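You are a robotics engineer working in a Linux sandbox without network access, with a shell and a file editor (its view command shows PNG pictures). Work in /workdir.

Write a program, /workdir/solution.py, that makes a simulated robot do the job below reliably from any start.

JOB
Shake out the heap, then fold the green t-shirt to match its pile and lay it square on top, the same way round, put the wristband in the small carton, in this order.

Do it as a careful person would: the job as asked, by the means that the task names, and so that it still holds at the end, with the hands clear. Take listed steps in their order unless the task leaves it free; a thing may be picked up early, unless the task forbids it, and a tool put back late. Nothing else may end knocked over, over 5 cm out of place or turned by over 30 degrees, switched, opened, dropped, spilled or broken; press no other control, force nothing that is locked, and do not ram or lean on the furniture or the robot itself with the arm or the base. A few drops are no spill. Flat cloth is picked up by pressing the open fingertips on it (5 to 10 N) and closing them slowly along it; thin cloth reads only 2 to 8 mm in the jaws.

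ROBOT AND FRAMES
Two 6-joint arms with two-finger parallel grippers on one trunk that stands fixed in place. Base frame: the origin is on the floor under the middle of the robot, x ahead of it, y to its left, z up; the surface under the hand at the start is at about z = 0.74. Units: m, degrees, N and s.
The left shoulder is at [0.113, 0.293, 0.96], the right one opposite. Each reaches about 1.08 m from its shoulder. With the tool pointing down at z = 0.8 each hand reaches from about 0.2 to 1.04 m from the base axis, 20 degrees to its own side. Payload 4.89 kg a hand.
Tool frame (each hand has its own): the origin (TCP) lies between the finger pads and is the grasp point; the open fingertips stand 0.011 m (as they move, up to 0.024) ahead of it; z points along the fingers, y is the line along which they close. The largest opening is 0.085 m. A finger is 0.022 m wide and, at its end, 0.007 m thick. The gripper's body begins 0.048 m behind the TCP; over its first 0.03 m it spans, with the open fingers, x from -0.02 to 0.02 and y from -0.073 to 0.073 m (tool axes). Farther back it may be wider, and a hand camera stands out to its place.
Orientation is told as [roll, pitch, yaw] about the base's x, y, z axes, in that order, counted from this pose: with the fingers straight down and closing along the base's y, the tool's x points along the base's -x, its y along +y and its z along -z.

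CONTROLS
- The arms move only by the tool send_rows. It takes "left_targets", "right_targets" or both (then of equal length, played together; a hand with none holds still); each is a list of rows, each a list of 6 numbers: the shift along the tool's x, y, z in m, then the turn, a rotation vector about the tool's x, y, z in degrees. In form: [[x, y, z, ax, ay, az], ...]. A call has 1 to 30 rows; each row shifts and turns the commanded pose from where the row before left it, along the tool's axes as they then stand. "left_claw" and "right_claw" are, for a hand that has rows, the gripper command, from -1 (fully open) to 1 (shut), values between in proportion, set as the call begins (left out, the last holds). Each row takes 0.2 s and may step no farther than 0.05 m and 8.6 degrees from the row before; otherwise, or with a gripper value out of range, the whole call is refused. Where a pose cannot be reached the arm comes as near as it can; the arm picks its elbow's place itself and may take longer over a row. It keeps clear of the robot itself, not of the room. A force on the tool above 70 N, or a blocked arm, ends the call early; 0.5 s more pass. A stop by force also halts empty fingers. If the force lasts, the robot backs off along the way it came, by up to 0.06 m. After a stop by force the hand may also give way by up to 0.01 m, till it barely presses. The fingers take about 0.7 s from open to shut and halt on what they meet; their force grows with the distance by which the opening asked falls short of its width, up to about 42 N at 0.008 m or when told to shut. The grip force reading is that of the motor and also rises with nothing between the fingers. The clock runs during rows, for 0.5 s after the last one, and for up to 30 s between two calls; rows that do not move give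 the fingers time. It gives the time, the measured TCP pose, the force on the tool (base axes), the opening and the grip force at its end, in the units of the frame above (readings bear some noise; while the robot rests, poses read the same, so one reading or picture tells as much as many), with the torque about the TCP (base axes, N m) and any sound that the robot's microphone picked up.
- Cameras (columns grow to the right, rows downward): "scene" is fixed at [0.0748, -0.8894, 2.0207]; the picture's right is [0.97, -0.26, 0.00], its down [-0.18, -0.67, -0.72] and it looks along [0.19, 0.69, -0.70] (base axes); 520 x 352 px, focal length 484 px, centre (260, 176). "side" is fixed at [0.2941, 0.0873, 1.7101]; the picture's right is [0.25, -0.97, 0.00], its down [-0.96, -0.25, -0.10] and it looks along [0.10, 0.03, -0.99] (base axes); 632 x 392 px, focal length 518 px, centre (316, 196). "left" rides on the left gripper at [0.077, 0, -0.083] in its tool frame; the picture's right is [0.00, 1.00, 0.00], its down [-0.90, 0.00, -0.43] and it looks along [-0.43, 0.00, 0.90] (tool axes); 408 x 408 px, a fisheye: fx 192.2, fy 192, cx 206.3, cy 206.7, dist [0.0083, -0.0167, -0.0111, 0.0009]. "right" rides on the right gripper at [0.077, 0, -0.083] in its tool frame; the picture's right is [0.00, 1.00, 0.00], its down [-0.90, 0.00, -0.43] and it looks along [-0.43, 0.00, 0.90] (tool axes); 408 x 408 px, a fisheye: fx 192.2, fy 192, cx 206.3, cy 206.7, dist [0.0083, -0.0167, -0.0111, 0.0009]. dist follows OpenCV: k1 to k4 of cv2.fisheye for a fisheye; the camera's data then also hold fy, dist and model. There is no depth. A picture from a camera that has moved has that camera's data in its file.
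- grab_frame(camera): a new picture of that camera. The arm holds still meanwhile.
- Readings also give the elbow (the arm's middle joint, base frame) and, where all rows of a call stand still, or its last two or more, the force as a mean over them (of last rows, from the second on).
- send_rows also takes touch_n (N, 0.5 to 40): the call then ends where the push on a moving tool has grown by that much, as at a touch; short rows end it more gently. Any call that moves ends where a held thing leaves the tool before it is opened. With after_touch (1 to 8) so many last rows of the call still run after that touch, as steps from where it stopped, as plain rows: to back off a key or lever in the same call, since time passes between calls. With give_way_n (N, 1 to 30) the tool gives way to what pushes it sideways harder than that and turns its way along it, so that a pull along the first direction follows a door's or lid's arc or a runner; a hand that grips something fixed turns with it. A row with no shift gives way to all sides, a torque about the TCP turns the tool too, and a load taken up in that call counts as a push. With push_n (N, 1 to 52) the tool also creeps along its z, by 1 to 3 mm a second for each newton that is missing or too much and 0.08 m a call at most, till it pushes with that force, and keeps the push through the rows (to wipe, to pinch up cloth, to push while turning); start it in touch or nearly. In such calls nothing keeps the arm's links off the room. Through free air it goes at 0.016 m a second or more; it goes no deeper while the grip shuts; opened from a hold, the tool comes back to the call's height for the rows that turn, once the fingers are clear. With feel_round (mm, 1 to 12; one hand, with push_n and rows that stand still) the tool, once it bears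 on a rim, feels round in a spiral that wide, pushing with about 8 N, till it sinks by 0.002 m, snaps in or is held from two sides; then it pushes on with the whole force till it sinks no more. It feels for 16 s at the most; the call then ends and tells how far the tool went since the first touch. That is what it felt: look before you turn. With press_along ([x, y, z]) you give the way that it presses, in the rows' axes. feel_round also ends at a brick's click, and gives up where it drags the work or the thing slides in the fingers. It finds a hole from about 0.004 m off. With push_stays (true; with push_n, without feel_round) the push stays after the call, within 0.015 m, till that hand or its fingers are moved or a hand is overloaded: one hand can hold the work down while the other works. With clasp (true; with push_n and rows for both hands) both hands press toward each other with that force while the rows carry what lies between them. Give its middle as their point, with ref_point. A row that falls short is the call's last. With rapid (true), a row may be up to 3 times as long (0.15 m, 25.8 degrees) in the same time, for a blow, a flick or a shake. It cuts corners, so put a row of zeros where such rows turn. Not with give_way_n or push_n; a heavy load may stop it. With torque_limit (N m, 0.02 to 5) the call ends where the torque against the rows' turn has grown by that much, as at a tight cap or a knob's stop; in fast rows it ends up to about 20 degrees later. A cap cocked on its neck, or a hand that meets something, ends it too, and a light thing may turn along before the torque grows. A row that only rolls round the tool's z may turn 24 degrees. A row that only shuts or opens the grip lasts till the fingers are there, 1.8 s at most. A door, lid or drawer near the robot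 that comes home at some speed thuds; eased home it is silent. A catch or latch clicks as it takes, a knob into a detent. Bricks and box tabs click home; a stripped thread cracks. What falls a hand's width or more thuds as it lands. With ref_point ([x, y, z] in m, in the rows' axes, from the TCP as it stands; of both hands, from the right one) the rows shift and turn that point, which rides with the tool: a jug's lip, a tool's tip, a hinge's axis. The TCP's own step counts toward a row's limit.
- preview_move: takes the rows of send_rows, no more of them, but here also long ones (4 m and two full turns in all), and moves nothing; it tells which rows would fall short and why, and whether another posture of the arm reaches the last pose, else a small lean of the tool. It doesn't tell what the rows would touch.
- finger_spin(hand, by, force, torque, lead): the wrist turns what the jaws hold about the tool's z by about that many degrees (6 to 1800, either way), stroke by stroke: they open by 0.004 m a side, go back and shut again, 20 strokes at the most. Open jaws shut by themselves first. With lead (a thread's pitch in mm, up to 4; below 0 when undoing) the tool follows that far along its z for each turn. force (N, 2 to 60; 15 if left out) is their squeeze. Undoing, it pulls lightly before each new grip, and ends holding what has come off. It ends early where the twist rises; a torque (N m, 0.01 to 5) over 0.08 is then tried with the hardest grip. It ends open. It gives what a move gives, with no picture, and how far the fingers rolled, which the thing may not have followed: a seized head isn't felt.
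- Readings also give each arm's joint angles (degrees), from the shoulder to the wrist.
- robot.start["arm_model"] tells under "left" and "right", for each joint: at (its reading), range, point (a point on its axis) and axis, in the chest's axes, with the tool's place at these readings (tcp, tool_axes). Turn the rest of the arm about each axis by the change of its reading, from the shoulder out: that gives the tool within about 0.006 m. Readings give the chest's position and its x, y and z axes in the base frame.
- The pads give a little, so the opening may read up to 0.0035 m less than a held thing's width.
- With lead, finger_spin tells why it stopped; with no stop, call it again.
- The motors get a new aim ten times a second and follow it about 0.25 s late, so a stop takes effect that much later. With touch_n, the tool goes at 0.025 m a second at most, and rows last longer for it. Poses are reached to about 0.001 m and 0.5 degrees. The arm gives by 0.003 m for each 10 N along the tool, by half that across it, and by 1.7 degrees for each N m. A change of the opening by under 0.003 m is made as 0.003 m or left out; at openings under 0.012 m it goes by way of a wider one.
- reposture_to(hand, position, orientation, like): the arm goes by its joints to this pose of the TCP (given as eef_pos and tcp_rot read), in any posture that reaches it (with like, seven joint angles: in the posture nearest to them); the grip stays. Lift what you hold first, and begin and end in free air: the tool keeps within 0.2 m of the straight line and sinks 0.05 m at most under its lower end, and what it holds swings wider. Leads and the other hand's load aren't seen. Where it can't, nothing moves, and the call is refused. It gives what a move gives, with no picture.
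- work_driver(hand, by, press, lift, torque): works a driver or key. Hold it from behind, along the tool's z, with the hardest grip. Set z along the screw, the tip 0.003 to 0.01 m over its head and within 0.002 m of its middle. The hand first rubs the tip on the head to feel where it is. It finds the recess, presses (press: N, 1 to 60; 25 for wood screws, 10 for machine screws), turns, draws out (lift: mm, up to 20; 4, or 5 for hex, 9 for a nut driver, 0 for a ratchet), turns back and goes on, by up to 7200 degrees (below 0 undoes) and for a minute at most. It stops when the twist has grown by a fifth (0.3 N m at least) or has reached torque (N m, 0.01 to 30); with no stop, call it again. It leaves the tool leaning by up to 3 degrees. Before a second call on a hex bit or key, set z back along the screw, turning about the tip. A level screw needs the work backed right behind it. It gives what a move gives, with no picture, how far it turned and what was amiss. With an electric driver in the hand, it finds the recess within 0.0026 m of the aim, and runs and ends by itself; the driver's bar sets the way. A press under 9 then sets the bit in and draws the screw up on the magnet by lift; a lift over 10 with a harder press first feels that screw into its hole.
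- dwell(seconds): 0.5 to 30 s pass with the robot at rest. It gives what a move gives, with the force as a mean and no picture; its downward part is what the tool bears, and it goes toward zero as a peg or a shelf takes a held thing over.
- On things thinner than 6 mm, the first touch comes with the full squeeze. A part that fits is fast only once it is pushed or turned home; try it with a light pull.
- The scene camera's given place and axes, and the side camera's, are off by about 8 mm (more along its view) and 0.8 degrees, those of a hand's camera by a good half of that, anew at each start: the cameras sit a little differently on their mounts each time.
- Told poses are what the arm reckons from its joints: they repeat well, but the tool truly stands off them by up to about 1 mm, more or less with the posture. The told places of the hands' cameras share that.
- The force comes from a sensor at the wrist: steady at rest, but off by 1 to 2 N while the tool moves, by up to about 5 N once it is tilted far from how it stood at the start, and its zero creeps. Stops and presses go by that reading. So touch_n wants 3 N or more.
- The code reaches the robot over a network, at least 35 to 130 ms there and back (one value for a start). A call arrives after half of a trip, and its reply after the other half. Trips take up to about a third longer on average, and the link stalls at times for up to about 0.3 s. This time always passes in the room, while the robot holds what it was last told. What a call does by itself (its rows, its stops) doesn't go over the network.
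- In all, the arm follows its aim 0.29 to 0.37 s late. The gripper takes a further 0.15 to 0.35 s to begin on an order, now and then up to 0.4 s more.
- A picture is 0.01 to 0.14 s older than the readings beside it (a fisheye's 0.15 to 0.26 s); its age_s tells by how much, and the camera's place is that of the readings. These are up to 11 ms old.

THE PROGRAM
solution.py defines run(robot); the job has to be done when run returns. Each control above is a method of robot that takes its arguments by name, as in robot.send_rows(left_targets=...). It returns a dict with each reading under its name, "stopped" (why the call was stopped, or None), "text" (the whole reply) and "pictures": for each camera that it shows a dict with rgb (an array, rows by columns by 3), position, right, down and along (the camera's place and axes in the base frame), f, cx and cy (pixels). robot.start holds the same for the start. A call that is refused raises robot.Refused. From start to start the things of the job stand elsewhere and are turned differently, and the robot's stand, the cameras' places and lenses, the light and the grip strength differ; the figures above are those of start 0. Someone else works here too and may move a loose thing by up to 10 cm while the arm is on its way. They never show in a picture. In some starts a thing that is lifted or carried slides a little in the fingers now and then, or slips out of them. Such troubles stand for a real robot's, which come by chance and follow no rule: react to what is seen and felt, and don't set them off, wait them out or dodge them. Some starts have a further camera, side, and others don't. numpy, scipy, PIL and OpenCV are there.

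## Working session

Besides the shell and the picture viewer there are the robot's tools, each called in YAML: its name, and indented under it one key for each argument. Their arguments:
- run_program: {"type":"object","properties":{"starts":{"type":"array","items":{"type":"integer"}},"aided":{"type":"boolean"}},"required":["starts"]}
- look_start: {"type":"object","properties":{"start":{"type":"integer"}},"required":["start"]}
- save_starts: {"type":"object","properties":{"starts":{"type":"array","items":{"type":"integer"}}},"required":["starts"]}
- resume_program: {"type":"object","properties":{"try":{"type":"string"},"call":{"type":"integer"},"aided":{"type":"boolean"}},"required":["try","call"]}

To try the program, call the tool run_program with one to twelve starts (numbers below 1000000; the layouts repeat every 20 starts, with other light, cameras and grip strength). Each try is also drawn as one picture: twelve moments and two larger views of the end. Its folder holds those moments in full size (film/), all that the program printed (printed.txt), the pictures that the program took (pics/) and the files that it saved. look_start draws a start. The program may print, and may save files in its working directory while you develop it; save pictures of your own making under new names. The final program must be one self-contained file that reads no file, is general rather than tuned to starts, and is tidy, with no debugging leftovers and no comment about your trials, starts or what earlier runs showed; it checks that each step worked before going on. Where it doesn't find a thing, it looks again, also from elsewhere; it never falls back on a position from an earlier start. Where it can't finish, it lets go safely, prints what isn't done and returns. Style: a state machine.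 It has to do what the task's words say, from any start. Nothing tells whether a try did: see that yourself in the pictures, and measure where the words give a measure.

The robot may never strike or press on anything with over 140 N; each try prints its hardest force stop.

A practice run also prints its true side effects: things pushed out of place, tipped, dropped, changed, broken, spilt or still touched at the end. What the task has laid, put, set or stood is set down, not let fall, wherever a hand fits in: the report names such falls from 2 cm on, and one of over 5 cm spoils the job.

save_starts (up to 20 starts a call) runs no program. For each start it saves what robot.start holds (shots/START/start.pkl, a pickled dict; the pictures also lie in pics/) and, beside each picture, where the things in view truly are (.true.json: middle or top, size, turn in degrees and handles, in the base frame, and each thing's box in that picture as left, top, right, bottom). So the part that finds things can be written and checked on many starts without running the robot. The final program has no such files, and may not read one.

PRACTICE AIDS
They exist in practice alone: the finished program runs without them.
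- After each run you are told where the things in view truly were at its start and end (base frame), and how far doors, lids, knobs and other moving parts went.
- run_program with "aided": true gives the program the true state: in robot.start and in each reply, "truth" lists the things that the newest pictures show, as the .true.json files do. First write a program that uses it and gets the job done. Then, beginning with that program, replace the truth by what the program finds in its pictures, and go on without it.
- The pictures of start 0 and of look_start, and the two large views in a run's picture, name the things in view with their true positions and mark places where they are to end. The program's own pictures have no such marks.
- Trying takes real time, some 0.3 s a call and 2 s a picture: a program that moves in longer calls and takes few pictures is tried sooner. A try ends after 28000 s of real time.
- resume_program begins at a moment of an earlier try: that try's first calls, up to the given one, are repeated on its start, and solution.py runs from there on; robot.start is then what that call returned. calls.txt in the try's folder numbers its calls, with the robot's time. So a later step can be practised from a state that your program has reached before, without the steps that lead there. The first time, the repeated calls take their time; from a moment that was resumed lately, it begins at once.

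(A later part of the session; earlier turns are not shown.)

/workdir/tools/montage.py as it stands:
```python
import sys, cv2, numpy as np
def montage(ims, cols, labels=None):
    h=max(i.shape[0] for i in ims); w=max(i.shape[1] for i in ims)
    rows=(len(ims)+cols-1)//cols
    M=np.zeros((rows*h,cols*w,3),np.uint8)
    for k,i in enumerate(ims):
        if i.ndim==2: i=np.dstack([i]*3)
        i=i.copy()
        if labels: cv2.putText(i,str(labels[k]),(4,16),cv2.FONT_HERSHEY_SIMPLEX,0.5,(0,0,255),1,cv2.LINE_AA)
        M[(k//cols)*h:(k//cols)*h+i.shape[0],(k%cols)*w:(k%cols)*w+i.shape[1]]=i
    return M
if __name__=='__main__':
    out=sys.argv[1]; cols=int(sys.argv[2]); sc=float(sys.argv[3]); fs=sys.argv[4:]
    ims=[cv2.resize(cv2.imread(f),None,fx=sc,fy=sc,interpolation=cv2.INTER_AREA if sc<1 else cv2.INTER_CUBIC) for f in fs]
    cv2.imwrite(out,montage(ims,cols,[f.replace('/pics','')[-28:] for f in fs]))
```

```bash
cd /workdir && sed -n 1,420p src/60_job.py
```

```text
# ----------------------------------------------------------------------- job

class Job:
    """The state machine: each state does one step, checks it and returns the next state."""

    def __init__(self, robot):
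        self.room = Room()
        self.arms = Arms(robot, self.room)
        self.middle = 0.0                   # y of the middle of the free room on the table
        self.things = np.zeros((0, 2))      # outlines that the fingers keep away from
        self.held = np.zeros((0, 2))        # where the hands last let go of the taut cloth
        self.pile = self.pile_size = self.pile_top = None
        self.view = self.shirt = self.layout = self.shoulders = self.pick = self.carton = None
        self.twist, self.sides = {}, []
        self.tries, self.setbacks = Counter(), 0
        self.steps_done = 0

    def run(self):
        state = self.survey
        state = self.resumed(state)  #DEV
        while state:
            self.tries[state.__name__] += 1
            self.checkpoint(state)  #DEV
            if self.tries[state.__name__] > PATIENCE.get(state.__name__, 8):
                break
            try:
                state = state()
            except Setback as setback:
                print(f"{state.__name__}: {setback}")
                say("SETBACK", setback)  #DEV
                self.setbacks += 1
                self.let_go()
                state = self.survey if self.pile_top is None else self.assess if self.steps_done < 3 else self.take_band
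        self.let_go()
        print("Not done: " + "; ".join(STEPS[self.steps_done:]) if STEPS[self.steps_done:] else "Done.")

    # ------------------------------------------------------------ moves

    def look_pose(self, hand):
        return np.array([self.room.front + 0.32, self.middle + (0.05 if hand == "left" else -0.41),
                         self.room.table + 0.41]), tool()

    def aside(self):
        """Where the left hand waits while the right one works in the middle."""
        return np.array([self.room.near + 0.28, self.middle + 0.33, self.room.table + 0.36]), tool()

    def withdraw(self, *hands):
        """Takes the hands up and to where their cameras overlook the table."""
        arms = self.arms
        clear = [{h: arms.eased(h, np.maximum(arms.position(h), least), arms.axes(h)) for h in hands}
                 for least in ([0.0, -1.0, self.room.table + 0.12], [0.4, -1.0, self.room.table + 0.2])]
        arms.move(*clear, {h: self.look_pose(h) for h in hands}, step=FAST)

    def let_go(self):
        """Sets down what the hands hold and takes them clear, as far as that can be done."""
        arms = self.arms
        holding = [hand for hand in HANDS if arms.holds(hand)]
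        if holding:
            with suppress(Setback):
                for height, touch in ((0.12, {}), (0.035, {"touch_n": 6.0})):
                    arms.move({hand: arms.eased(hand, at(arms.position(hand), min(arms.position(hand)[2], self.room.table + height)),
                                                arms.axes(hand)) for hand in holding}, **touch)
        if arms.gripping:
            with suppress(Setback):
                widest = max(arms.opening(hand) for hand in arms.gripping)
                arms.set_jaws(list(arms.gripping), min(max(PINCH, widest + 0.012), MAX_OPENING))
        for hands in (HANDS, HANDS[:1], HANDS[1:], HANDS[:1]):
            if any(np.linalg.norm(arms.position(h) - self.look_pose(h)[0]) > 0.01 for h in hands):
                with suppress(Setback):
                    self.withdraw(*hands)

    def pinch_poses(self, grips, yaws, inset=0.010, height=0.0):
        """A grip is a point of the cloth's edge and the direction into the cloth; the jaws close along it."""
        return {hand: self.arms.eased(hand, at(point + inset * inward, self.room.table + height + TIP),
                                      tool(yaws[hand] + wrap(bearing(inward) - 90 - yaws[hand], 180)))
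                for hand, (point, inward) in grips.items()}

    def pinch(self, grips, yaws, opening=PINCH, inset=0.010, height=0.0):
        """Pinches edges of the cloth, and tries once more, further in, with a hand that stays empty."""
        arms = self.arms
        for attempt in range(2):
            poses = self.pinch_poses(grips, yaws, inset + 0.01 * attempt, height - 0.001 * attempt)
            arms.move(*descent(poses, 0.04 if attempt else 0.11), jaws={hand: opening for hand in grips})
            arms.set_jaws(grips, 0.0, gripping=True)
            grips = {hand: grip for hand, grip in grips.items() if not arms.holds(hand)}
            if not grips:
                return
            arms.move(arms.shifted(grips, 0.04 * UP))
        raise Setback("the cloth was missed")

    def check_grip(self, *hands):
        if not all(self.arms.holds(hand) for hand in hands):
            raise Setback("it slipped out of the fingers")

    def release(self, *hands):
        self.check_grip(*hands)
        self.arms.set_jaws(hands, PINCH)
        self.withdraw(*hands)

    def abreast(self, centre, z, angle, span, lean=0.0):
        """Both hands on a level line that runs from the right one to the left one at that angle."""
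        half = heading(angle) * span / 2
        return {hand: self.arms.eased(hand, at(centre + SIDE[hand] * half, z),
                                      tool(angle - self.twist[hand], heading(angle - 90), lean)) for hand in HANDS}

    def stretch(self, centre, z, angle, span, longest):
        """Parts the hands till the cloth between them is taut, and gives their distance."""
        arms = self.arms
        while span < longest:
            span += 0.015
            arms.move(self.abreast(centre, z, angle, span))
            self.check_grip(*HANDS)
            if (arms.force("right") - arms.force("left"))[:2] @ heading(angle) > 2 * TAUT:
                break
        return span

    def arc(self, starts, targets, way, lean, height):
        """The stations that carry pinched edges over the cloth to their targets, which lie toward way."""
        stations = []
        for share, rise, tilt in ((0.12, 0.4, 0.0), (0.4, 0.8, 0.3), (0.65, 0.7, 0.7), (0.9, 0.25, 1.0), (1.0, 0.0, 1.0)):
            stations.append({})
            for hand, (start, axes) in starts.items():
                path = targets[hand] - start[:2]
                skew = wrap(bearing(axes[:, 1]) - bearing(way), 180)
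                axes = leant(turn(UP, -2 * skew * share) @ axes, -way, tilt * lean)
                tip = at(start[:2] + share * path, self.room.table + height + rise * np.linalg.norm(path) / 2)
                stations[-1][hand] = self.arms.eased(hand, tip - TIP * axes[:, 2], axes)
        return stations

    def turn_over(self, targets, way, lean, height):
        """Lays the pinched edges down at their targets and slips off them."""
        arms = self.arms
        arms.move(*self.arc(arms.pose, targets, way, lean, height), step=0.035)
        self.check_grip(*HANDS)
        arms.set_jaws(HANDS, 0.02)
        arms.move(*({hand: arms.eased(hand, *pose) for hand, pose in arms.shifted(HANDS, by).items()}
                    for by in (at(0.03 * way, 0.015), at(0.04 * way, 0.08))), step=0.03)
        self.withdraw(*HANDS)

    def shake_and_draw(self):
        """Shakes what the right hand holds and draws it out along the table, to find its lowest end."""
        arms, room = self.arms, self.room
        self.held, self.steps_done = np.zeros((0, 2)), 0
        top = np.array([0.55, 0.0, room.table + 0.55])
        stations = [{"right": arms.eased("right", *arms.shifted(["right"], 0.15 * UP)["right"])},
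                    {"right": (top, tool()), "step": FAST}, {"rows": 1}]
        for drop in (0.1, 0.0) * 2:
            stations += [{"right": (top - drop * UP, tool()), "step": 0.12}, {"rows": 1}]
        arms.move(*stations)
        self.check_grip("right")
        end = np.array([room.near + 0.47, self.middle - 0.41, room.table + 0.05])
        arms.move({"right": (end, tool()), "left": self.look_pose("left")})
        self.check_grip("right")
        shirt = self.find_shirt()
        point = shirt.outline[np.argmax(np.linalg.norm(shirt.outline - end[:2], axis=1))]
        self.pick = point, unit(shirt.inward(point) + unit(end[:2] - point))
        say("line", np.linalg.norm(point - end[:2]).round(3))  #DEV
        if np.linalg.norm(point - end[:2]) > 0.41:
            return self.pull_apart
        self.release("right")
        return self.shake

    # ------------------------------------------------------------ looks

    def look(self, hand="left", height=0.003):
        self.view = TopView(self.arms.picture(hand), self.room.table + height)
        return self.view

    def on_table(self):
        return (GRID[..., 0] > self.room.near + 0.006) & (GRID[..., 1] < self.room.left - 0.006)

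    def find_pile(self):
        """Looks for the pile from above, and keeps a frame at its middle that heads toward the collar."""
        view = self.look("right", (self.pile_top or self.room.table + 0.04) - self.room.table)
        for patch in sorted(patches(view.cloth(), 0.03), key=lambda patch: patch.centre[1]):
            frame, size = boxed(patch.outline)
            if patch.area > 0.82 * np.prod(size) and max(size) < 0.29 and patch.centre[1] < self.middle - 0.2:
                self.pile, self.pile_size = frame, size
                say("pile", frame.origin.round(3), round(frame.angle, 1), size.round(3), [(t["centre"], t["yaw"] + 90) for t in self.arms.truth or [] if t["name"].startswith("folded")])  #DEV
                return True
        return False

    def find_shirt(self, hand="left", height=0.003):
        """The largest piece of cloth in a camera's view that is not the pile."""
        view = self.look(hand, height)
        rim = corners(self.pile, self.pile_size + 0.012)
        hull = cv2.convexHull(np.vstack([rim, view.lowered(rim, self.pile_top)]).astype(np.float32))[:, 0]
        found = patches(grown(grown(view.cloth() & ~filled(hull), -0.004), 0.004), 0.008)
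        self.shirt = found[0] if found else None
        self.draw()  #DEV
        if not found:
            raise Setback("the t-shirt is not in view")
        return self.shirt

    def find_thing(self, mask_of, least_area, name):
        """A thing in the left camera's view, as the hull of its outline at half its height."""
        view = self.look("left", 0.025)
        found = patches(grown(grown(mask_of(view) & self.on_table(), -0.002), 0.002), least_area)
        if not found:
            raise Setback(f"the {name} is not in view")
        hull = cv2.convexHull(found[0].outline.astype(np.float32))[:, 0]
        self.shirt = None; self.draw(hull, name=name)  #DEV
        say(name, patches(filled(hull), 0)[0].centre.round(3), boxed(hull)[1].round(3), round(boxed(hull)[0].angle), [t.get("centre") for t in self.arms.truth or [] if name in t["name"]])  #DEV
        return patches(filled(hull), 0)[0]

    def height_at(self, hand, point, expected):
        """Feels for the height of what lies under a point."""
        arms = self.arms
        arms.move({hand: (at(point, expected + TIP + 0.03), tool())}, step=FAST, jaws={hand: 0.0})
        if not arms.move({hand: (at(point, expected + TIP - 0.03), tool())}, step=0.003, touch_n=4.0):
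            raise Setback("nothing was felt")
        return arms.position(hand)[2] - SHUT_TIP + GIVE * arms.force(hand)[2]

    def clearance(self, points):
        """How far points lie from the pile, the other things and the table's near edge."""
        from_pile = (np.abs(self.pile.own(points)) - self.pile_size / 2).max(1)
        from_things = np.linalg.norm(points[:, None] - self.things, axis=2).min(1)
        return np.minimum.reduce([from_pile, from_things, points[:, 0] - self.room.near + 0.02])

    # ------------------------------------------------------------ states

    def survey(self):
        """Finds the table, the pile and the free room between it and the other things."""
        arms, room = self.arms, self.room
        self.middle = (-0.04, 0.03, -0.1)[(self.tries["survey"] - 1) % 3]
        arms.move({h: self.look_pose(h) for h in HANDS}, step=FAST, jaws={h: MAX_OPENING for h in HANDS})
        view = self.look()
        room.near, room.left = table_edges(view)
        room.far = room.near + TABLE_DEPTH
        things = patches((band_mask(view) | carton_mask(view)) & self.on_table(), 0.001)
        if not things or not self.find_pile():
            return self.survey
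        self.things = np.vstack([view.raised(thing.outline[::4], room.table + 0.05) for thing in things])
        self.middle = (self.things[:, 1].min() + corners(self.pile, self.pile_size)[:, 1].max()) / 2
        above = self.view
        arms.move(arms.shifted(["right"], [0.0, 0.17, 0.0]), step=FAST)
        top = height_between(above, self.look("right", 0.04), corners(self.pile, 0.8 * self.pile_size))
        room.table = self.height_at("right", [room.near + 0.48, self.middle - 0.15], room.table)
        self.pile_top = top
        self.withdraw(*HANDS)
        say("room", vars(room), "middle", self.middle, "left", self.things[:, 1].min(), "pile top", top)  #DEV
        return self.assess

    def assess(self):
        """Looks how the t-shirt lies and chooses the next step toward having it flat."""
        self.steps_done = min(self.steps_done, 1)
        try:
            shirt = self.find_shirt()
        except Setback:
            return self.unstack
        frame, costs, hinges = find_shoulders(shirt)
        face_up = len(print_of(self.view, shirt)) * CELL ** 2 > 0.0004
        self.draw(frame.world(traced(NECKLINE + [SEAM])[0]), print_of(self.view, shirt)[::20].reshape(-1, 2), name="a")  #DEV
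        say("assess area %.3f" % shirt.area, "costs", costs.round(2), round(costs @ SHOULDER_WEIGHTS, 2), frame.origin.round(3), round(frame.angle), "face_up", face_up)  #DEV
        if shirt.area < 0.06 or costs @ SHOULDER_WEIGHTS > 2.42 or self.setbacks > 1:
            return self.shake
        self.shoulders = frame, hinges, face_up
        self.layout = layout = Layout(shirt, toward_hem(shirt, frame))
        widths = [layout.edge(1, along) + layout.edge(-1, along) for along in (0.24, 0.34, 0.44)]
        lengths = [layout.end(across) for across in (-0.14, 0.0, 0.14)]
        sleeves = [layout.sleeve(side) for side in (1, -1)]
        say("flat?", np.round(widths, 3), np.round(lengths, 3), np.round(sleeves, 2))  #DEV
        if face_up or abs(frame.angle) > 20 or min(widths) < 0.31 or min(lengths) < 0.45 or min(sleeves) < 0.5:
            return self.spread
        self.sides, self.steps_done = [1, -1], 1
        return self.fold_side

    def shake(self):
        """Takes the heap by a far, sharp end that was not held last, and shakes it out."""
        arms, shirt = self.arms, self.shirt
        arms.move({"left": self.aside()}, step=FAST)
        reach = np.linalg.norm(shirt.outline - shirt.centre, axis=1)
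        sharp = np.array([np.mean(shirt.distance(point + RING) > 0) for point in shirt.outline])
        fresh = np.linalg.norm(shirt.outline[:, None] - self.held, axis=2).min(1, initial=1.0) > 0.12
        merit = reach + 0.15 * sharp + fresh + 2 * (self.clearance(shirt.outline) > 0.04)
        for _ in range(6):
            point = shirt.outline[np.argmax(merit)]
            grip = {"right": (point, shirt.inward(point))}
            if arms.can(*descent(self.pinch_poses(grip, {"right": 0.0}), 0.11)):
                break
            merit[np.linalg.norm(shirt.outline - point, axis=1) < 0.06] -= 5
        self.held = np.vstack([self.held, point])
        self.pinch(grip, {"right": 0.0})
        self.setbacks = 0
        return self.shake_and_draw()

    def unstack(self):
        """Takes a t-shirt that does not lie well on the pile off again, to begin anew."""
        self.arms.move({"left": self.aside()}, step=FAST)
        self.pinch({"right": (self.pile.world([0.0, -0.04]), self.pile.along)}, {"right": -60.0},
                   height=self.pile_top - self.room.table + 0.005)
        return self.shake_and_draw()

    def pull_apart(self):
        """Takes the end that hung lowest in the other hand, and lays the cloth down taut."""
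        arms, room = self.arms, self.room
        self.pinch({"left": self.pick}, {"left": 0.0})
        self.twist = {"left": 90.0, "right": 90.0}
        span = np.linalg.norm(arms.position("left") - arms.position("right"))
        y, high = self.middle - 0.03, room.table + 0.42
        centre = np.array([room.front + 0.20, y])
        arms.move(arms.shifted(HANDS, 0.15 * UP), self.abreast(centre, high, 90, span + 0.01))
        span = self.stretch(centre, high, 90, span + 0.01, 0.58)
        arms.move(self.abreast([room.front + 0.11, y], high - 0.04, 90, span), {"rows": 1},
                  self.abreast([room.front + 0.44, y], room.table + 0.07, 90, span),
                  self.abreast([room.front + 0.50, y], room.table + 0.035, 90, span))
        self.held = np.array([arms.position(hand)[:2] for hand in HANDS])
        self.release(*HANDS)
        return self.assess

    def spread(self):
        """Takes the t-shirt by its shoulders, shakes it and lays it out on its face, the collar near.

        Where the hands would have to cross for that, it is laid crosswise, to be taken anew."""
        arms, room = self.arms, self.room
        frame, hinges, face_up = self.shoulders
        grips = [(self.shirt.nearest(hinge.world(mirrored(np.subtract(SEAM, COLLAR), side))), hinge.along)
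                 for side, hinge in zip((1, -1), hinges)][::-1 if face_up else 1]
        line, angle = 90 + wrap(bearing(grips[0][0] - grips[1][0]) - 90), 90
        if abs(line - 90) > 108:
            grips.reverse()
            line = 90 + wrap(line + 90)
            angle = 180 if line > 90 else 0
        self.twist = {"left": 180 if min(line, angle) > 30 else 0, "right": 0 if max(line, angle) < 150 else 180}
        self.pinch(dict(zip(HANDS, grips)), {hand: line - self.twist[hand] for hand in HANDS})
        self.held = np.zeros((0, 2))
        span = np.linalg.norm(arms.position("left") - arms.position("right")) - 0.01
        lifted = arms.shifted(HANDS, 0.12 * UP)
        if angle != 90:
            x = room.front + 0.25
            arms.move(lifted, self.abreast([x, self.middle + 0.12], room.table + 0.36, angle, span),
                      self.abreast([x, self.middle - 0.13], room.table + 0.06, angle, span + 0.01),
                      self.abreast([x, self.middle - 0.18], room.table + 0.035, angle, span + 0.01))
        else:
            centre, high = np.array([room.near + 0.33, self.middle]), room.table + 0.5
            arms.move(lifted, self.abreast(centre, high - 0.2, (line + 90) / 2, span), self.abreast(centre, high, 90, span))
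            span = self.stretch(centre, high, 90, span, span + 0.08)
            say("span", round(span, 3))  #DEV
            stations = []
            for swing in (0.05, -0.05, 0.05, 0.0):
                stations += [dict(self.abreast(centre + [swing, 0], high - abs(swing), 90, span), step=0.13), {"rows": 1}]
            arms.move(*stations, {"rows": 3})
            self.check_grip(*HANDS)
            self.debug("scene")  #DEV
            arms.move(self.abreast([room.near + 0.44, self.middle], high - 0.02, 90, span, 45),
                      self.abreast([room.front + 0.60, self.middle], room.table + 0.46, 90, span, 56),
                      self.abreast([room.front + 0.16, self.middle], room.table + 0.07, 90, span, 10),
                      self.abreast([room.front + 0.10, self.middle], room.table + 0.033, 90, span))
        self.release(*HANDS)
        self.setbacks = 0
        return self.assess

    def fold_side(self):
        """Folds one side in, by its sleeve and its corner of the hem."""
        layout, side = self.layout, self.sides.pop(0)
        frame, half = layout.frame, self.pile_size[0] / 2
        along = layout.end(side * 0.14) - 0.02
        ends = [layout.cuff(side), (frame.world([side * layout.edge(side, along), along]), -side * frame.across)]
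        self.draw(np.array([ends[0][0], ends[1][0]]), name="g")  #DEV
        way, yaws = -side * frame.across, dict.fromkeys(HANDS, 0.0)
        for hands in (HANDS, HANDS[::-1]):
            grips = dict(zip(hands, ends))
            targets = {hand: frame.world(frame.own(point) * [-1, 1] + [side * (2 * half + SHORT(self)), 0])
                       for hand, (point, _) in grips.items()}
            poses = self.pinch_poses(grips, yaws, 0.005)
            if self.arms.can(*descent(poses, 0.11), *self.arc(poses, targets, way, 30, 0.012)):
                break
        self.pinch(grips, yaws, opening=0.035, inset=0.005)
        self.turn_over(targets, way, 30, 0.012)
        shirt = self.find_shirt()
        unmoved = layout.outline[side * layout.outline[:, 0] < half - 0.03]
        self.layout = layout = Layout(shirt, snapped(shirt, frame, unmoved[::3]))
        crease = np.array([layout.edge(side, along) for along in np.arange(0.07, 0.45, 0.02)])
        say("moved", (layout.frame.origin - frame.origin).round(3), round(layout.frame.angle - frame.angle, 1), "crease", (1000 * crease).round().astype(int).tolist())  #DEV
        if np.abs(crease - half).max() > 0.025:
            raise Setback("the side is not folded straight")
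        return self.fold_side if self.sides else self.fold_hem

    def fold_hem(self):
        """Folds the hem up to the shoulders."""
        shirt = self.find_shirt()
        frame, size = boxed(shirt.outline)
        layout = Layout(shirt, frame)
        say("strip", frame.origin.round(3), round(frame.angle, 1), size.round(3), round(shirt.area / np.prod(size), 3))  #DEV
        across = {hand: SIDE[hand] * GRIP_SPAN / 2 for hand in HANDS}
        self.pinch({hand: (frame.world([across[hand], layout.end(across[hand])]), -frame.along) for hand in HANDS},
                   {hand: -90 * SIDE[hand] for hand in HANDS}, height=0.001)
        self.turn_over({hand: frame.world([across[hand], HEM_SHORT(self) - size[1] / 2]) for hand in HANDS},
                       -frame.along, 25, 0.018)
        return self.stack

    def stack(self):
        """Takes the folded t-shirt by its fold and draws it onto the pile, so that its front comes up."""
        arms, room = self.arms, self.room
        if not self.find_pile():
            raise Setback("the pile is not in view")
        arms.move({"left": self.aside(), "right": (at([room.front + 0.25, self.middle], room.table + 0.36), tool())}, step=FAST)
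        shirt = self.find_shirt("right", 0.016)
        frame, size = boxed(shirt.outline)
        self.draw(corners(frame, size), name="p")  #DEV
        say("package", frame.origin.round(3), round(frame.angle, 1), size.round(3), round(shirt.area / np.prod(size), 3))  #DEV
        if np.abs(size - self.pile_size).max() > 0.03 or shirt.area < 0.85 * np.prod(size):
            raise Setback("the t-shirt is not folded square")
        self.steps_done = 2
        layout, length = Layout(shirt, frame), size[1]
        across = {hand: SIDE[hand] * GRIP_SPAN / 2 for hand in HANDS}
        self.pinch({hand: (frame.world([across[hand], layout.end(across[hand])]), -frame.along) for hand in HANDS},
                   {hand: -90 * SIDE[hand] for hand in HANDS}, opening=0.04, inset=0.008, height=0.002)

        def holding(place, along, z, splay=20.0, lean=0.0):
            poses = {}
            for hand in HANDS:
                axes = leant(tool(place.angle - 90 * SIDE[hand], -place.along, lean), -place.across, splay * (hand == "left"))
                poses[hand] = arms.eased(hand, at(place.world([across[hand], along]), z) - TIP * axes[:, 2], axes, -place.across)
            return poses

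        pile, top, end = self.pile, self.pile_top, 0.022 - length / 2
        arms.move(holding(frame, length / 2 - 0.03, room.table + 0.06, 0), holding(frame, 0.02, room.table + length - 0.03, 10),
                  holding(frame, 0.04, top + length + 0.01), holding(pile, length / 2 + 0.03, top + length + 0.01), {"rows": 3})
        self.check_grip(*HANDS)
```

```bash
cd /workdir && sed -n 420,540p src/60_job.py; ls tools tmp runs | head -150; cat tools/strip.py
```

```text
        self.check_grip(*HANDS)
        for hand in HANDS: self.debug(hand)  #DEV
        for lean in range(5, 36, 5):
            laying = [holding(pile, length / 2 + 0.01, top + length - 0.035), holding(pile, 0.0, top + length / 2),
                      holding(pile, end + 0.03, top + 0.045, 25, lean - 5), holding(pile, end, top + 0.016, 25, lean)]
            leaving = [holding(pile, end - 0.005, top + 0.045, 25, lean + 5), holding(pile, end + 0.01, top + 0.09, 25, lean + 5),
                       holding(pile, 0.0, top + 0.15)]
            if arms.can(*laying, *leaving, margin=0.02):
                break
        say("lean", lean)  #DEV
        arms.move(*laying, step=0.03)
        self.check_grip(*HANDS)
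        for hand in HANDS: self.debug(hand)  #DEV
        arms.set_jaws(HANDS, 0.028)
        arms.move(*leaving, step=0.025)
        self.withdraw(*HANDS)
        return self.inspect

    def inspect(self):
        """Checks from above that the t-shirt lies square on the pile, front up."""
        view = self.look("right", self.pile_top - self.room.table + 0.012)
        self.shirt = stack = min(patches(view.cloth(), 0.03), key=lambda patch: np.linalg.norm(patch.centre - self.pile.origin))
        outline, printed = self.pile.own(stack.outline), self.pile.own(print_of(view, stack))
        self.draw(corners(self.pile, self.pile_size), print_of(view, stack)[::20].reshape(-1, 2), name="i")  #DEV
        beyond = np.r_[outline.max(0), -outline.min(0)] - np.tile(self.pile_size / 2, 2)
        say("beyond l f r n", beyond.round(3), "print", len(printed), printed.mean(0).round(3) if len(printed) else "", [(t["centre"], t["yaw"] + 90) for t in self.arms.truth or [] if t["name"].startswith("folded")])  #DEV
        if beyond.max() > 0.03 or len(printed) * CELL ** 2 < 0.001 or np.abs(printed.mean(0)).max() > 0.035:
            return self.unstack
        self.steps_done = 3
        return self.take_band

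    def overlook(self):
        """Looks for the carton and the wristband, from a different place at each try."""
        position, axes = self.aside()
        shift = ([0, 0, 0], [0.08, -0.08, 0.05], [-0.04, -0.2, 0.05])[(self.tries["take_band"] - 1) % 3]
        self.arms.move({"left": (position + shift, axes)}, step=FAST, jaws={"left": MAX_OPENING})
        return self.find_thing(carton_mask, 0.004, "carton"), self.find_thing(band_mask, 0.0008, "wristband")

    def take_band(self):
        """Takes the wristband from above, with the fingers on the sides that are clear of the carton."""
        arms, room = self.arms, self.room
        self.carton, band = self.overlook()
        place = band.centre
        for _ in range(4):
            yaw = max(range(-90, 91, 15), key=lambda yaw: min(0.04, *np.abs(self.carton.distance(
                place + 0.05 * np.outer([1, -1], heading(yaw + 90))))) - 1e-4 * abs(yaw))
            arms.move({"left": (at(place, room.table + 0.13), tool(yaw))}, step=FAST)
            aimed, place = place, self.find_thing(band_mask, 0.0008, "wristband").centre
            if np.linalg.norm(place - aimed) < 0.012:
                break
        arms.move({"left": (at(place, room.table + 0.08), tool(yaw))})
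        if arms.move({"left": (at(place, room.table + 0.03), tool(yaw))}, step=0.005, touch_n=6.0):
            raise Setback("a finger came down on something")
        arms.set_jaws(["left"], 0.0, gripping=True)
        arms.move(arms.shifted(["left"], 0.1 * UP))
        self.check_grip("left")
        return self.put_band

    def put_band(self):
        """Sets the wristband down in the middle of the carton."""
        arms, room = self.arms, self.room
        frame, size = boxed(self.carton.outline)
        for _ in range(4):
            arms.move({"left": (at(frame.origin + [0.07, 0.0], room.table + 0.2), tool())})
            self.check_grip("left")
            aimed, (frame, size) = frame.origin, boxed(self.find_thing(carton_mask, 0.004, "carton").outline)
            if np.linalg.norm(frame.origin - aimed) < 0.02:
                break
        axes = tool(frame.angle if size[0] > size[1] else wrap(frame.angle + 90, 180))
        arms.move({"left": (at(frame.origin, room.table + 0.115), axes)})
        arms.move({"left": (at(frame.origin, room.table + 0.026), axes)}, step=0.005, touch_n=4.0)
        if arms.position("left")[2] > room.table + 0.068:
            arms.move(arms.shifted(["left"], 0.06 * UP))
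            return self.put_band
        arms.set_jaws(["left"], min(arms.opening("left") + 0.012, MAX_OPENING))
        arms.move(arms.shifted(["left"], 0.14 * UP))
        carton, band = self.overlook()
        if carton.distance(band.centre[None])[0] > -0.015:
            return self.take_band
        self.steps_done = 4
        return None

    def resumed(self, state):  #DEV
        import glob  #DEV
        start = self.arms.reading  #DEV
        self.number = int(np.argmin(np.linalg.norm(np.array(LAYOUTS) - start["left_eef_pos"], axis=1)))  #DEV
        if start["time_s"] > 0.5:  #DEV
            for name in sorted(glob.glob("/workdir/runs/%s*pkl" % (RESUME_FROM or "*/ck_")))[::-1]:  #DEV
                key = pickle.load(open(name, "rb"))  #DEV
                if RESUME_FROM in name and (RESUME_STATE or abs(key[0] - start["time_s"]) < 1.5 and np.allclose(key[1], start["left_eef_pos"] + start["right_eef_pos"], atol=0.002)):  #DEV
                    say("resumed from", name)  #DEV
                    vars(self.room).update(key[3]); vars(self).update({k: Frame(*v[1:]) if isinstance(v, tuple) and isinstance(v[0], str) else v for k, v in key[4].items()})  #DEV
                    self.tries = Counter()  #DEV
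                    return getattr(self, RESUME_STATE or key[2])  #DEV
            raise RuntimeError("no checkpoint")  #DEV
        return state  #DEV

    def checkpoint(self, state):  #DEV
        r = self.arms.reading  #DEV
        say("==", state.__name__, "t", r["time_s"], "calls", self.arms.calls)  #DEV
        keep = {k: ("F", v.origin, v.angle) if isinstance(v, Frame) else v for k, v in vars(self).items() if k not in ("room", "arms", "view", "shirt", "shoulders", "tries", "layout", "carton")}  #DEV
        pickle.dump((r["time_s"], list(r["left_eef_pos"]) + list(r["right_eef_pos"]), state.__name__, vars(self.room), keep), open("ck_%03d.pkl" % self.arms.calls, "wb"))  #DEV

    def debug(self, camera):  #DEV
        self.arms.picture(camera)  #DEV

    def draw(self, *marks, name=""):  #DEV
        im = np.clip(self.view.colour[:, :, ::-1] * 200, 0, 255).astype("u1").copy()  #DEV
        T = [t for t in self.arms.truth or [] if t["name"] == "green t-shirt"]  #DEV
        if T: say("   truth", {k: v for k, v in T[0].items() if k not in ("box", "name", "corners")})  #DEV
        for pts, col, rad in ([(self.shirt.outline[::3], (255, 0, 0), 0)] if self.shirt else []) + [(m, (0, 0, 255), 1) for m in marks] + [(np.array(t["own_corners"] + [t["neck"]])[:, :2], (0, 255, 255), 2) for t in T if "own_corners" in t]:  #DEV
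            for p in np.atleast_2d(to_cell(pts)): cv2.circle(im, (int(round(p[0])), int(round(p[1]))), rad, col, -1)  #DEV
        cv2.imwrite("v%03d%s.png" % (self.arms.calls, name), im[70:490, 140:690])  #DEV


def run(robot):
    Job(robot).run()
runs:
002_start0
003_start0
003_start3
003_start6
003_start7
004_start0
004_start1
004_start12
004_start14
004_start18
004_start2
004_start3
004_start4
004_start6
004_start7
004_start8
004_start9
005_start0
005_start1
005_start10
005_start11
005_start13
005_start15
005_start2
005_start3
005_start4
005_start5
005_start6
005_start7
006_start10
007_start10
008_start10
009_start10
010_start10
011_start0
011_start1
011_start12
011_start13
011_start17
011_start2
011_start3
011_start4
011_start5
011_start7
011_start8
011_start9

tmp:
a.png
b.png
l.txt
m.png
m2.png
mock
o.png
piles.pkl
right.png
scene.png
side.png
src_ctx2
t1.py
t10.py
t11.py
t12.py
t13.py
t14.py
t15.py
t2.py
t3.py
t4.py
t5.py
t6.py
t7.py
t8.py
t9.py

tools:
build.py
cam.py
cases.py
clear.py
kin.py
mock.py
montage.py
strip.py
tab.py
vis.py
# montage of the assess views of a run: one row per start
import sys,glob,cv2,re
sys.path.insert(0,'/workdir/tools')
from montage import montage
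run=sys.argv[1]; pat=sys.argv[2]; sc=float(sys.argv[3]); cols=int(sys.argv[4]); starts=sys.argv[5:]
ims=[];lab=[]
dirs=[f'/workdir/runs/{run}_start{s}' for s in starts] or sorted(glob.glob(f'/workdir/runs/{run}_*'),key=lambda d:int(d.split('start')[1]))
for d in dirs:
    for f in sorted(glob.glob(d+'/'+pat)):
        ims.append(cv2.resize(cv2.imread(f),None,fx=sc,fy=sc,interpolation=cv2.INTER_AREA if sc<1 else cv2.INTER_CUBIC)); lab.append(d.split('start')[1]+' '+f.split('/')[-1][:-4])
cv2.imwrite('/workdir/tmp/m.png',montage(ims,cols,lab)); print(len(ims))
```

```bash
cd /workdir && python tools/strip.py 011 'v*i.png' 0.6 3; ls runs/011_start3 runs/011_start3/film; nproc
```

```text
6
runs/011_start3:
calls.txt
ck_000.pkl
ck_008.pkl
ck_009.pkl
ck_015.pkl
ck_023.pkl
ck_024.pkl
ck_035.pkl
ck_036.pkl
ck_043.pkl
ck_050.pkl
ck_057.pkl
ck_071.pkl
ck_072.pkl
ck_081.pkl
ck_088.pkl
ck_099.pkl
ck_106.pkl
ck_117.pkl
ck_125.pkl
ck_134.pkl
ck_141.pkl
ck_153.pkl
ck_164.pkl
ck_171.pkl
ck_182.pkl
ck_189.pkl
ck_198.pkl
ck_206.pkl
film
film.png
log.txt
pics
printed.txt
solution.py
v009.png
v009a.png
v015.png
v024.png
v024a.png
v036.png
v036a.png
v036g.png
v043.png
v043g.png
v050.png
v051.png
v060.png
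v060p.png
v072i.png
v074carton.png
v075wristband.png
v077wristband.png
v083carton.png
v085carton.png
v090carton.png
v091wristband.png
v093wristband.png
v095wristband.png
v101carton.png
v103carton.png
v108carton.png
v109wristband.png
v111wristband.png
v113wristband.png
v119carton.png
v121carton.png
v127carton.png
v128wristband.png
v130wristband.png
v136carton.png
v138carton.png
v143carton.png
v144wristband.png
v146wristband.png
v148wristband.png
v155carton.png
v156wristband.png
v158wristband.png
v160wristband.png
v166carton.png
v168carton.png
v173carton.png
v174wristband.png
v176wristband.png
v178wristband.png
v184carton.png
v186carton.png
v191carton.png
v192wristband.png
v194wristband.png
v200carton.png
v202carton.png

runs/011_start3/film:
00_0s.png
01_20s.png
02_49s.png
03_61s.png
04_81s.png
05_106s.png
06_126s.png
07_161s.png
08_192s.png
09_228s.png
10_284s.png
11_328s.png
2
```

View /workdir/tmp/m.png

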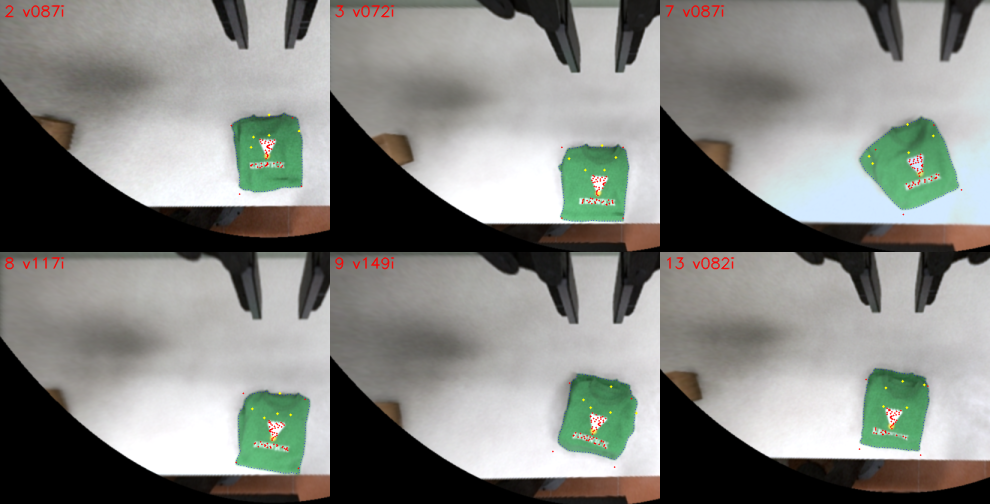

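```bash
cd /workdir && cat tools/montage.py tools/cases.py; ls runs/011_start3/pics | head -40; grep -v -e '^    #' -e '^==' runs/011_start3/log.txt | head -40 | cut -c1-400
```

```text
import sys, cv2, numpy as np
def montage(ims, cols, labels=None):
    h=max(i.shape[0] for i in ims); w=max(i.shape[1] for i in ims)
    rows=(len(ims)+cols-1)//cols
    M=np.zeros((rows*h,cols*w,3),np.uint8)
    for k,i in enumerate(ims):
        if i.ndim==2: i=np.dstack([i]*3)
        i=i.copy()
        if labels: cv2.putText(i,str(labels[k]),(4,16),cv2.FONT_HERSHEY_SIMPLEX,0.5,(0,0,255),1,cv2.LINE_AA)
        M[(k//cols)*h:(k//cols)*h+i.shape[0],(k%cols)*w:(k%cols)*w+i.shape[1]]=i
    return M
if __name__=='__main__':
    out=sys.argv[1]; cols=int(sys.argv[2]); sc=float(sys.argv[3]); fs=sys.argv[4:]
    ims=[cv2.resize(cv2.imread(f),None,fx=sc,fy=sc,interpolation=cv2.INTER_AREA if sc<1 else cv2.INTER_CUBIC) for f in fs]
    cv2.imwrite(out,montage(ims,cols,[f.replace('/pics','')[-28:] for f in fs]))
# collects the assess looks of runs: (start, call, picture file, room, pile, truth)
import re,pickle,os,json,glob,io,ast
class U(pickle.Unpickler):
    def find_class(s,m,n):
        return object if m=='<run_path>' else super().find_class(m,n)
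def cases(run,pat='v*a.png'):
    out=[]
    for d in sorted(glob.glob(f'/workdir/runs/{run}_*'),key=lambda d:int(d.split('start')[1])):
        calls=[l.split() for l in open(d+'/calls.txt')]
        grabs=[int(c[0]) for c in calls if c[3]=='grab_frame']
        pics=sorted(f for f in glob.glob(d+'/pics/*.png') if not os.path.basename(f).startswith('000'))
        if len(pics)!=len(grabs): print('mismatch',d,len(pics),len(grabs)); continue
        cks=sorted(glob.glob(d+'/ck_*.pkl'))
        log=open(d+'/log.txt').read().split('\n')
        truths=[ast.literal_eval(log[i-1].split('truth',1)[1].strip()) if 'truth' in log[i-1] else None for i,l in enumerate(log) if l.startswith('assess area')]
        for k,f in enumerate(sorted(glob.glob(d+'/'+pat))):
            n=int(os.path.basename(f)[1:4])
            ck=pickle.load(open([c for c in cks if int(c[-7:-4])<=n][-1],'rb'))
            out.append(dict(start=int(d.split('start')[1]),call=n,pic=pics[grabs.index(n)],room=ck[3],job=ck[4],truth=truths[k] if k<len(truths) and pat=='v*a.png' else None))
    return out
000_left.json
000_left.png
000_right.json
000_right.png
000_scene.json
000_scene.png
000_side.json
000_side.png
002_left.json
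002_left.png
003_right.json
003_right.png
006_right.json
006_right.png
011_left.json
011_left.png
019_left.json
019_left.png
030_left.json
030_left.png
041_scene.json
041_scene.png
046_left.json
046_left.png
055_left.json
055_left.png
065_left.json
065_left.png
066_left.json
066_left.png
076_right.json
076_right.png
078_right.json
078_right.png
083_left.json
083_left.png
084_right.json
084_right.png
087_left.json
087_left.png
pile [ 0.393 -0.433] 0.0 [0.202 0.23 ] [([0.392, -0.433, 0.771], 0.0), ([0.401, -0.43, 0.75], -3.0)]
room {'table': np.float64(0.73952), 'near': 0.23000000417232513, 'far': 1.0300000041723252, 'left': 0.5479999780654907} middle -0.05889289732759845 left 0.21421417387355068 pile top 0.774
   truth {'centre': [0.475, -0.042, 0.777], 'top_z': 0.859, 'own_corners': [[0.487, -0.11, 0.742], [0.457, -0.065, 0.742], [0.465, 0.069, 0.741], [0.538, -0.056, 0.745]], 'lies_open': 0.16, 'neck': [0.482, -0.008, 0.797]}
   truth {'centre': [0.475, -0.042, 0.777], 'top_z': 0.859, 'own_corners': [[0.487, -0.11, 0.742], [0.457, -0.065, 0.742], [0.465, 0.069, 0.741], [0.538, -0.056, 0.745]], 'lies_open': 0.16, 'neck': [0.482, -0.008, 0.797]}
assess area 0.028 costs [0.74 0.73 0.96] 3.91 [0.503 0.052] 235 face_up False
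   truth {'centre': [0.618, -0.218, 0.757], 'top_z': 0.788, 'own_corners': [[0.491, -0.046, 0.743], [0.626, -0.182, 0.751], [0.718, -0.453, 0.779], [0.537, -0.076, 0.741]], 'lies_open': 0.31, 'neck': [0.655, -0.276, 0.742]}
line 0.478
   truth {'centre': [0.641, -0.092, 0.747], 'top_z': 0.766, 'own_corners': [[0.757, 0.171, 0.75], [0.596, -0.048, 0.741], [0.772, -0.332, 0.742], [0.426, 0.032, 0.755]], 'lies_open': 0.64, 'neck': [0.522, -0.229, 0.742]}
   truth {'centre': [0.641, -0.092, 0.747], 'top_z': 0.766, 'own_corners': [[0.757, 0.171, 0.75], [0.596, -0.048, 0.741], [0.772, -0.332, 0.742], [0.426, 0.032, 0.755]], 'lies_open': 0.64, 'neck': [0.522, -0.229, 0.742]}
assess area 0.114 costs [0.17 0.32 0.28] 1.12 [ 0.501 -0.238] 41 face_up False
flat? [0.3   0.146 0.071] [0.213 0.475 0.255] [0.38 1.21]
span 0.327
   truth {'centre': [0.504, -0.05, 0.744], 'top_z': 0.768, 'own_corners': [[0.739, 0.128, 0.759], [0.752, -0.194, 0.752], [0.402, -0.313, 0.748], [0.377, 0.195, 0.742]], 'lies_open': 0.94, 'neck': [0.294, -0.057, 0.742]}
   truth {'centre': [0.504, -0.05, 0.744], 'top_z': 0.768, 'own_corners': [[0.739, 0.128, 0.759], [0.752, -0.194, 0.752], [0.402, -0.313, 0.748], [0.377, 0.195, 0.742]], 'lies_open': 0.94, 'neck': [0.294, -0.057, 0.742]}
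assess area 0.166 costs [0.24 0.46 0.29] 1.46 [ 0.277 -0.057] -1 face_up False
flat? [0.338 0.336 0.331] [0.462 0.466 0.469] [1.07 1.25]
   truth {'centre': [0.504, -0.05, 0.744], 'top_z': 0.768, 'own_corners': [[0.739, 0.128, 0.759], [0.752, -0.194, 0.752], [0.402, -0.313, 0.748], [0.377, 0.195, 0.742]], 'lies_open': 0.94, 'neck': [0.294, -0.057, 0.742]}
   truth {'centre': [0.511, -0.072, 0.747], 'top_z': 0.78, 'own_corners': [[0.756, 0.011, 0.755], [0.759, -0.184, 0.752], [0.405, -0.311, 0.749], [0.404, -0.072, 0.76]], 'lies_open': 0.73, 'neck': [0.297, -0.056, 0.742]}
moved [0.003 0.005] 0.4 crease [96, 95, 91, 89, 91, 93, 95, 97, 98, 100, 101, 103, 104, 105, 104, 104, 103, 102, 102]
   truth {'centre': [0.511, -0.072, 0.747], 'top_z': 0.78, 'own_corners': [[0.756, 0.011, 0.755], [0.759, -0.184, 0.752], [0.405, -0.311, 0.749], [0.404, -0.072, 0.76]], 'lies_open': 0.73, 'neck': [0.297, -0.056, 0.742]}
   truth {'centre': [0.515, -0.033, 0.749], 'top_z': 0.784, 'own_corners': [[0.762, 0.005, 0.755], [0.74, -0.056, 0.75], [0.392, 0.008, 0.775], [0.405, -0.054, 0.753]], 'lies_open': 0.51, 'neck': [0.3, -0.041, 0.742]}
moved [0.003 0.026] -4.1 crease [93, 97, 99, 100, 104, 106, 106, 105, 105, 104, 105, 104, 104, 102, 100, 97, 96, 94, 92]
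   truth {'centre': [0.515, -0.033, 0.749], 'top_z': 0.784, 'own_corners': [[0.762, 0.005, 0.755], [0.74, -0.056, 0.75], [0.392, 0.008, 0.775], [0.405, -0.054, 0.753]], 'lies_open': 0.51, 'neck': [0.3, -0.041, 0.742]}
strip [ 0.52  -0.032] 0.3 [0.205 0.475] 0.924
pile [ 0.392 -0.434] 0.0 [0.204 0.236] [([0.392, -0.433, 0.771], 0.0), ([0.401, -0.43, 0.75], -3.0)]
   truth {'centre': [0.414, -0.036, 0.754], 'top_z': 0.781, 'own_corners': [[0.297, 0.013, 0.747], [0.311, -0.057, 0.753], [0.376, 0.0, 0.767], [0.394, -0.06, 0.753]], 'lies_open': 0.26, 'neck': [0.292, -0.047, 0.742]}
   truth {'centre': [0.414, -0.036, 0.754], 'top_z': 0.781, 'own_corners': [[0.297, 0.013, 0.747], [0.311, -0.057, 0.753], [0.376, 0.0, 0.767], [0.394, -0.06, 0.753]], 'lies_open': 0.26, 'neck': [0.292, -0.047, 0.742]}
package [ 0.402 -0.031] -2.8 [0.211 0.238] 0.913
lean 5
   truth {'centre': [0.385, -0.444, 0.794], 'top_z': 0.817, 'own_corners': [[0.471, -0.355, 0.787], [0.476, -0.512, 0.783], [0.434, -0.41, 0.79], [0.433, -0.474, 0.796]], 'lies_open': 0.29, 'neck': [0.515, -0.466, 0.773]}
beyond l f r n [0.01  0.008 0.018 0.01 ] print 1074 [-0.018 -0.03 ] [([0.387, -0.434, 0.771], 1.0), ([0.396, -0.43, 0.75], -2.0)]
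   truth {'centre': [0.385, -0.444, 0.794], 'top_z': 0.817, 'own_corners': [[0.471, -0.355, 0.787], [0.476, -0.512, 0.783], [0.434, -0.41, 0.79], [0.433, -0.474, 0.796]], 'lies_open': 0.29, 'neck': [0.515, -0.466, 0.773]}
carton [0.489 0.308] [0.119 0.099] 20 [None, [0.493, 0.296, 0.765]]
   truth {'centre': [0.385, -0.444, 0.794], 'top_z': 0.817, 'own_corners': [[0.471, -0.355, 0.787], [0.476, -0.512, 0.783], [0.434, -0.41, 0.79], [0.433, -0.474, 0.796]], 'lies_open': 0.29, 'neck': [0.515, -0.466, 0.773]}
wristband [0.324 0.348] [0.054 0.056] 0 [[0.331, 0.339, 0.765]]
   truth {'centre': [0.385, -0.444, 0.794], 'top_z': 0.817, 'own_corners': [[0.471, -0.355, 0.787], [0.476, -0.512, 0.783], [0.434, -0.41, 0.79], [0.433, -0.474, 0.796]], 'lies_open': 0.29, 'neck': [0.515, -0.466, 0.773]}
wristband [0.33  0.345] [0.055 0.067] -14 [[0.331, 0.339, 0.765]]
   truth {'centre': [0.385, -0.444, 0.794], 'top_z': 0.817, 'own_corners': [[0.471, -0.355, 0.787], [0.476, -0.512, 0.783], [0.434, -0.41, 0.79], [0.433, -0.474, 0.796]], 'lies_open': 0.29, 'neck': [0.515, -0.466, 0.773]}
carton [0.781 0.332] [0.166 0.166] 34 [None, [0.493, 0.296, 0.765]]
   truth {'centre': [0.385, -0.444, 0.794], 'top_z': 0.817, 'own_corners': [[0.471, -0.355, 0.787], [0.476, -0.512, 0.783], [0.434, -0.41, 0.79], [0.433, -0.474, 0.796]], 'lies_open': 0.29, 'neck': [0.515, -0.466, 0.773]}
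```

```bash
cd /workdir && cat > tmp/t16.py <<'E'
# fold stages: one row per start: flat, after fold 1, after fold 2, package, on pile
import sys,glob,cv2,re,os
sys.path.insert(0,'/workdir/tools')
from montage import montage
run=sys.argv[1]; starts=sys.argv[2:]
dirs=[f'/workdir/runs/{run}_start{s}' for s in starts] or sorted(glob.glob(f'/workdir/runs/{run}_*'),key=lambda d:int(d.split('start')[1]))
ims=[];lab=[]
for d in dirs:
    fs=sorted(glob.glob(d+'/v*.png'))
    g=[f for f in fs if f.endswith('g.png')]
    if len(g)<2: continue
    n=int(os.path.basename(g[1])[1:4])
    after=[f for f in fs if int(os.path.basename(f)[1:4])>n and re.match(r'v\d+\.png',os.path.basename(f))][:1]
    p=[f for f in fs if f.endswith('p.png')][:1]; i=[f for f in fs if f.endswith('i.png')][:1]
    for f,box in zip([g[0],g[1]]+(after or [None])+(p or [None])+(i or [None]),[(80,400,100,420)]*3+[(190,400,150,360),(170,380,330,540)]):
        if f is None: ims.append(0*ims[-1]); lab.append(''); continue
        im=cv2.imread(f)[box[0]:box[1],box[2]:box[3]]
        ims.append(cv2.resize(im,(320,320),interpolation=cv2.INTER_CUBIC)); lab.append(d.split('start')[1]+' '+f.split('/')[-1][:-4])
cv2.imwrite('/workdir/tmp/m.png',montage(ims,5,lab)); print(len(ims))
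E
python tmp/t16.py 011 1 2 3 7; cp tmp/m.png tmp/m2.png; python tmp/t16.py 011 8 9 13
```

```text
20
15
```

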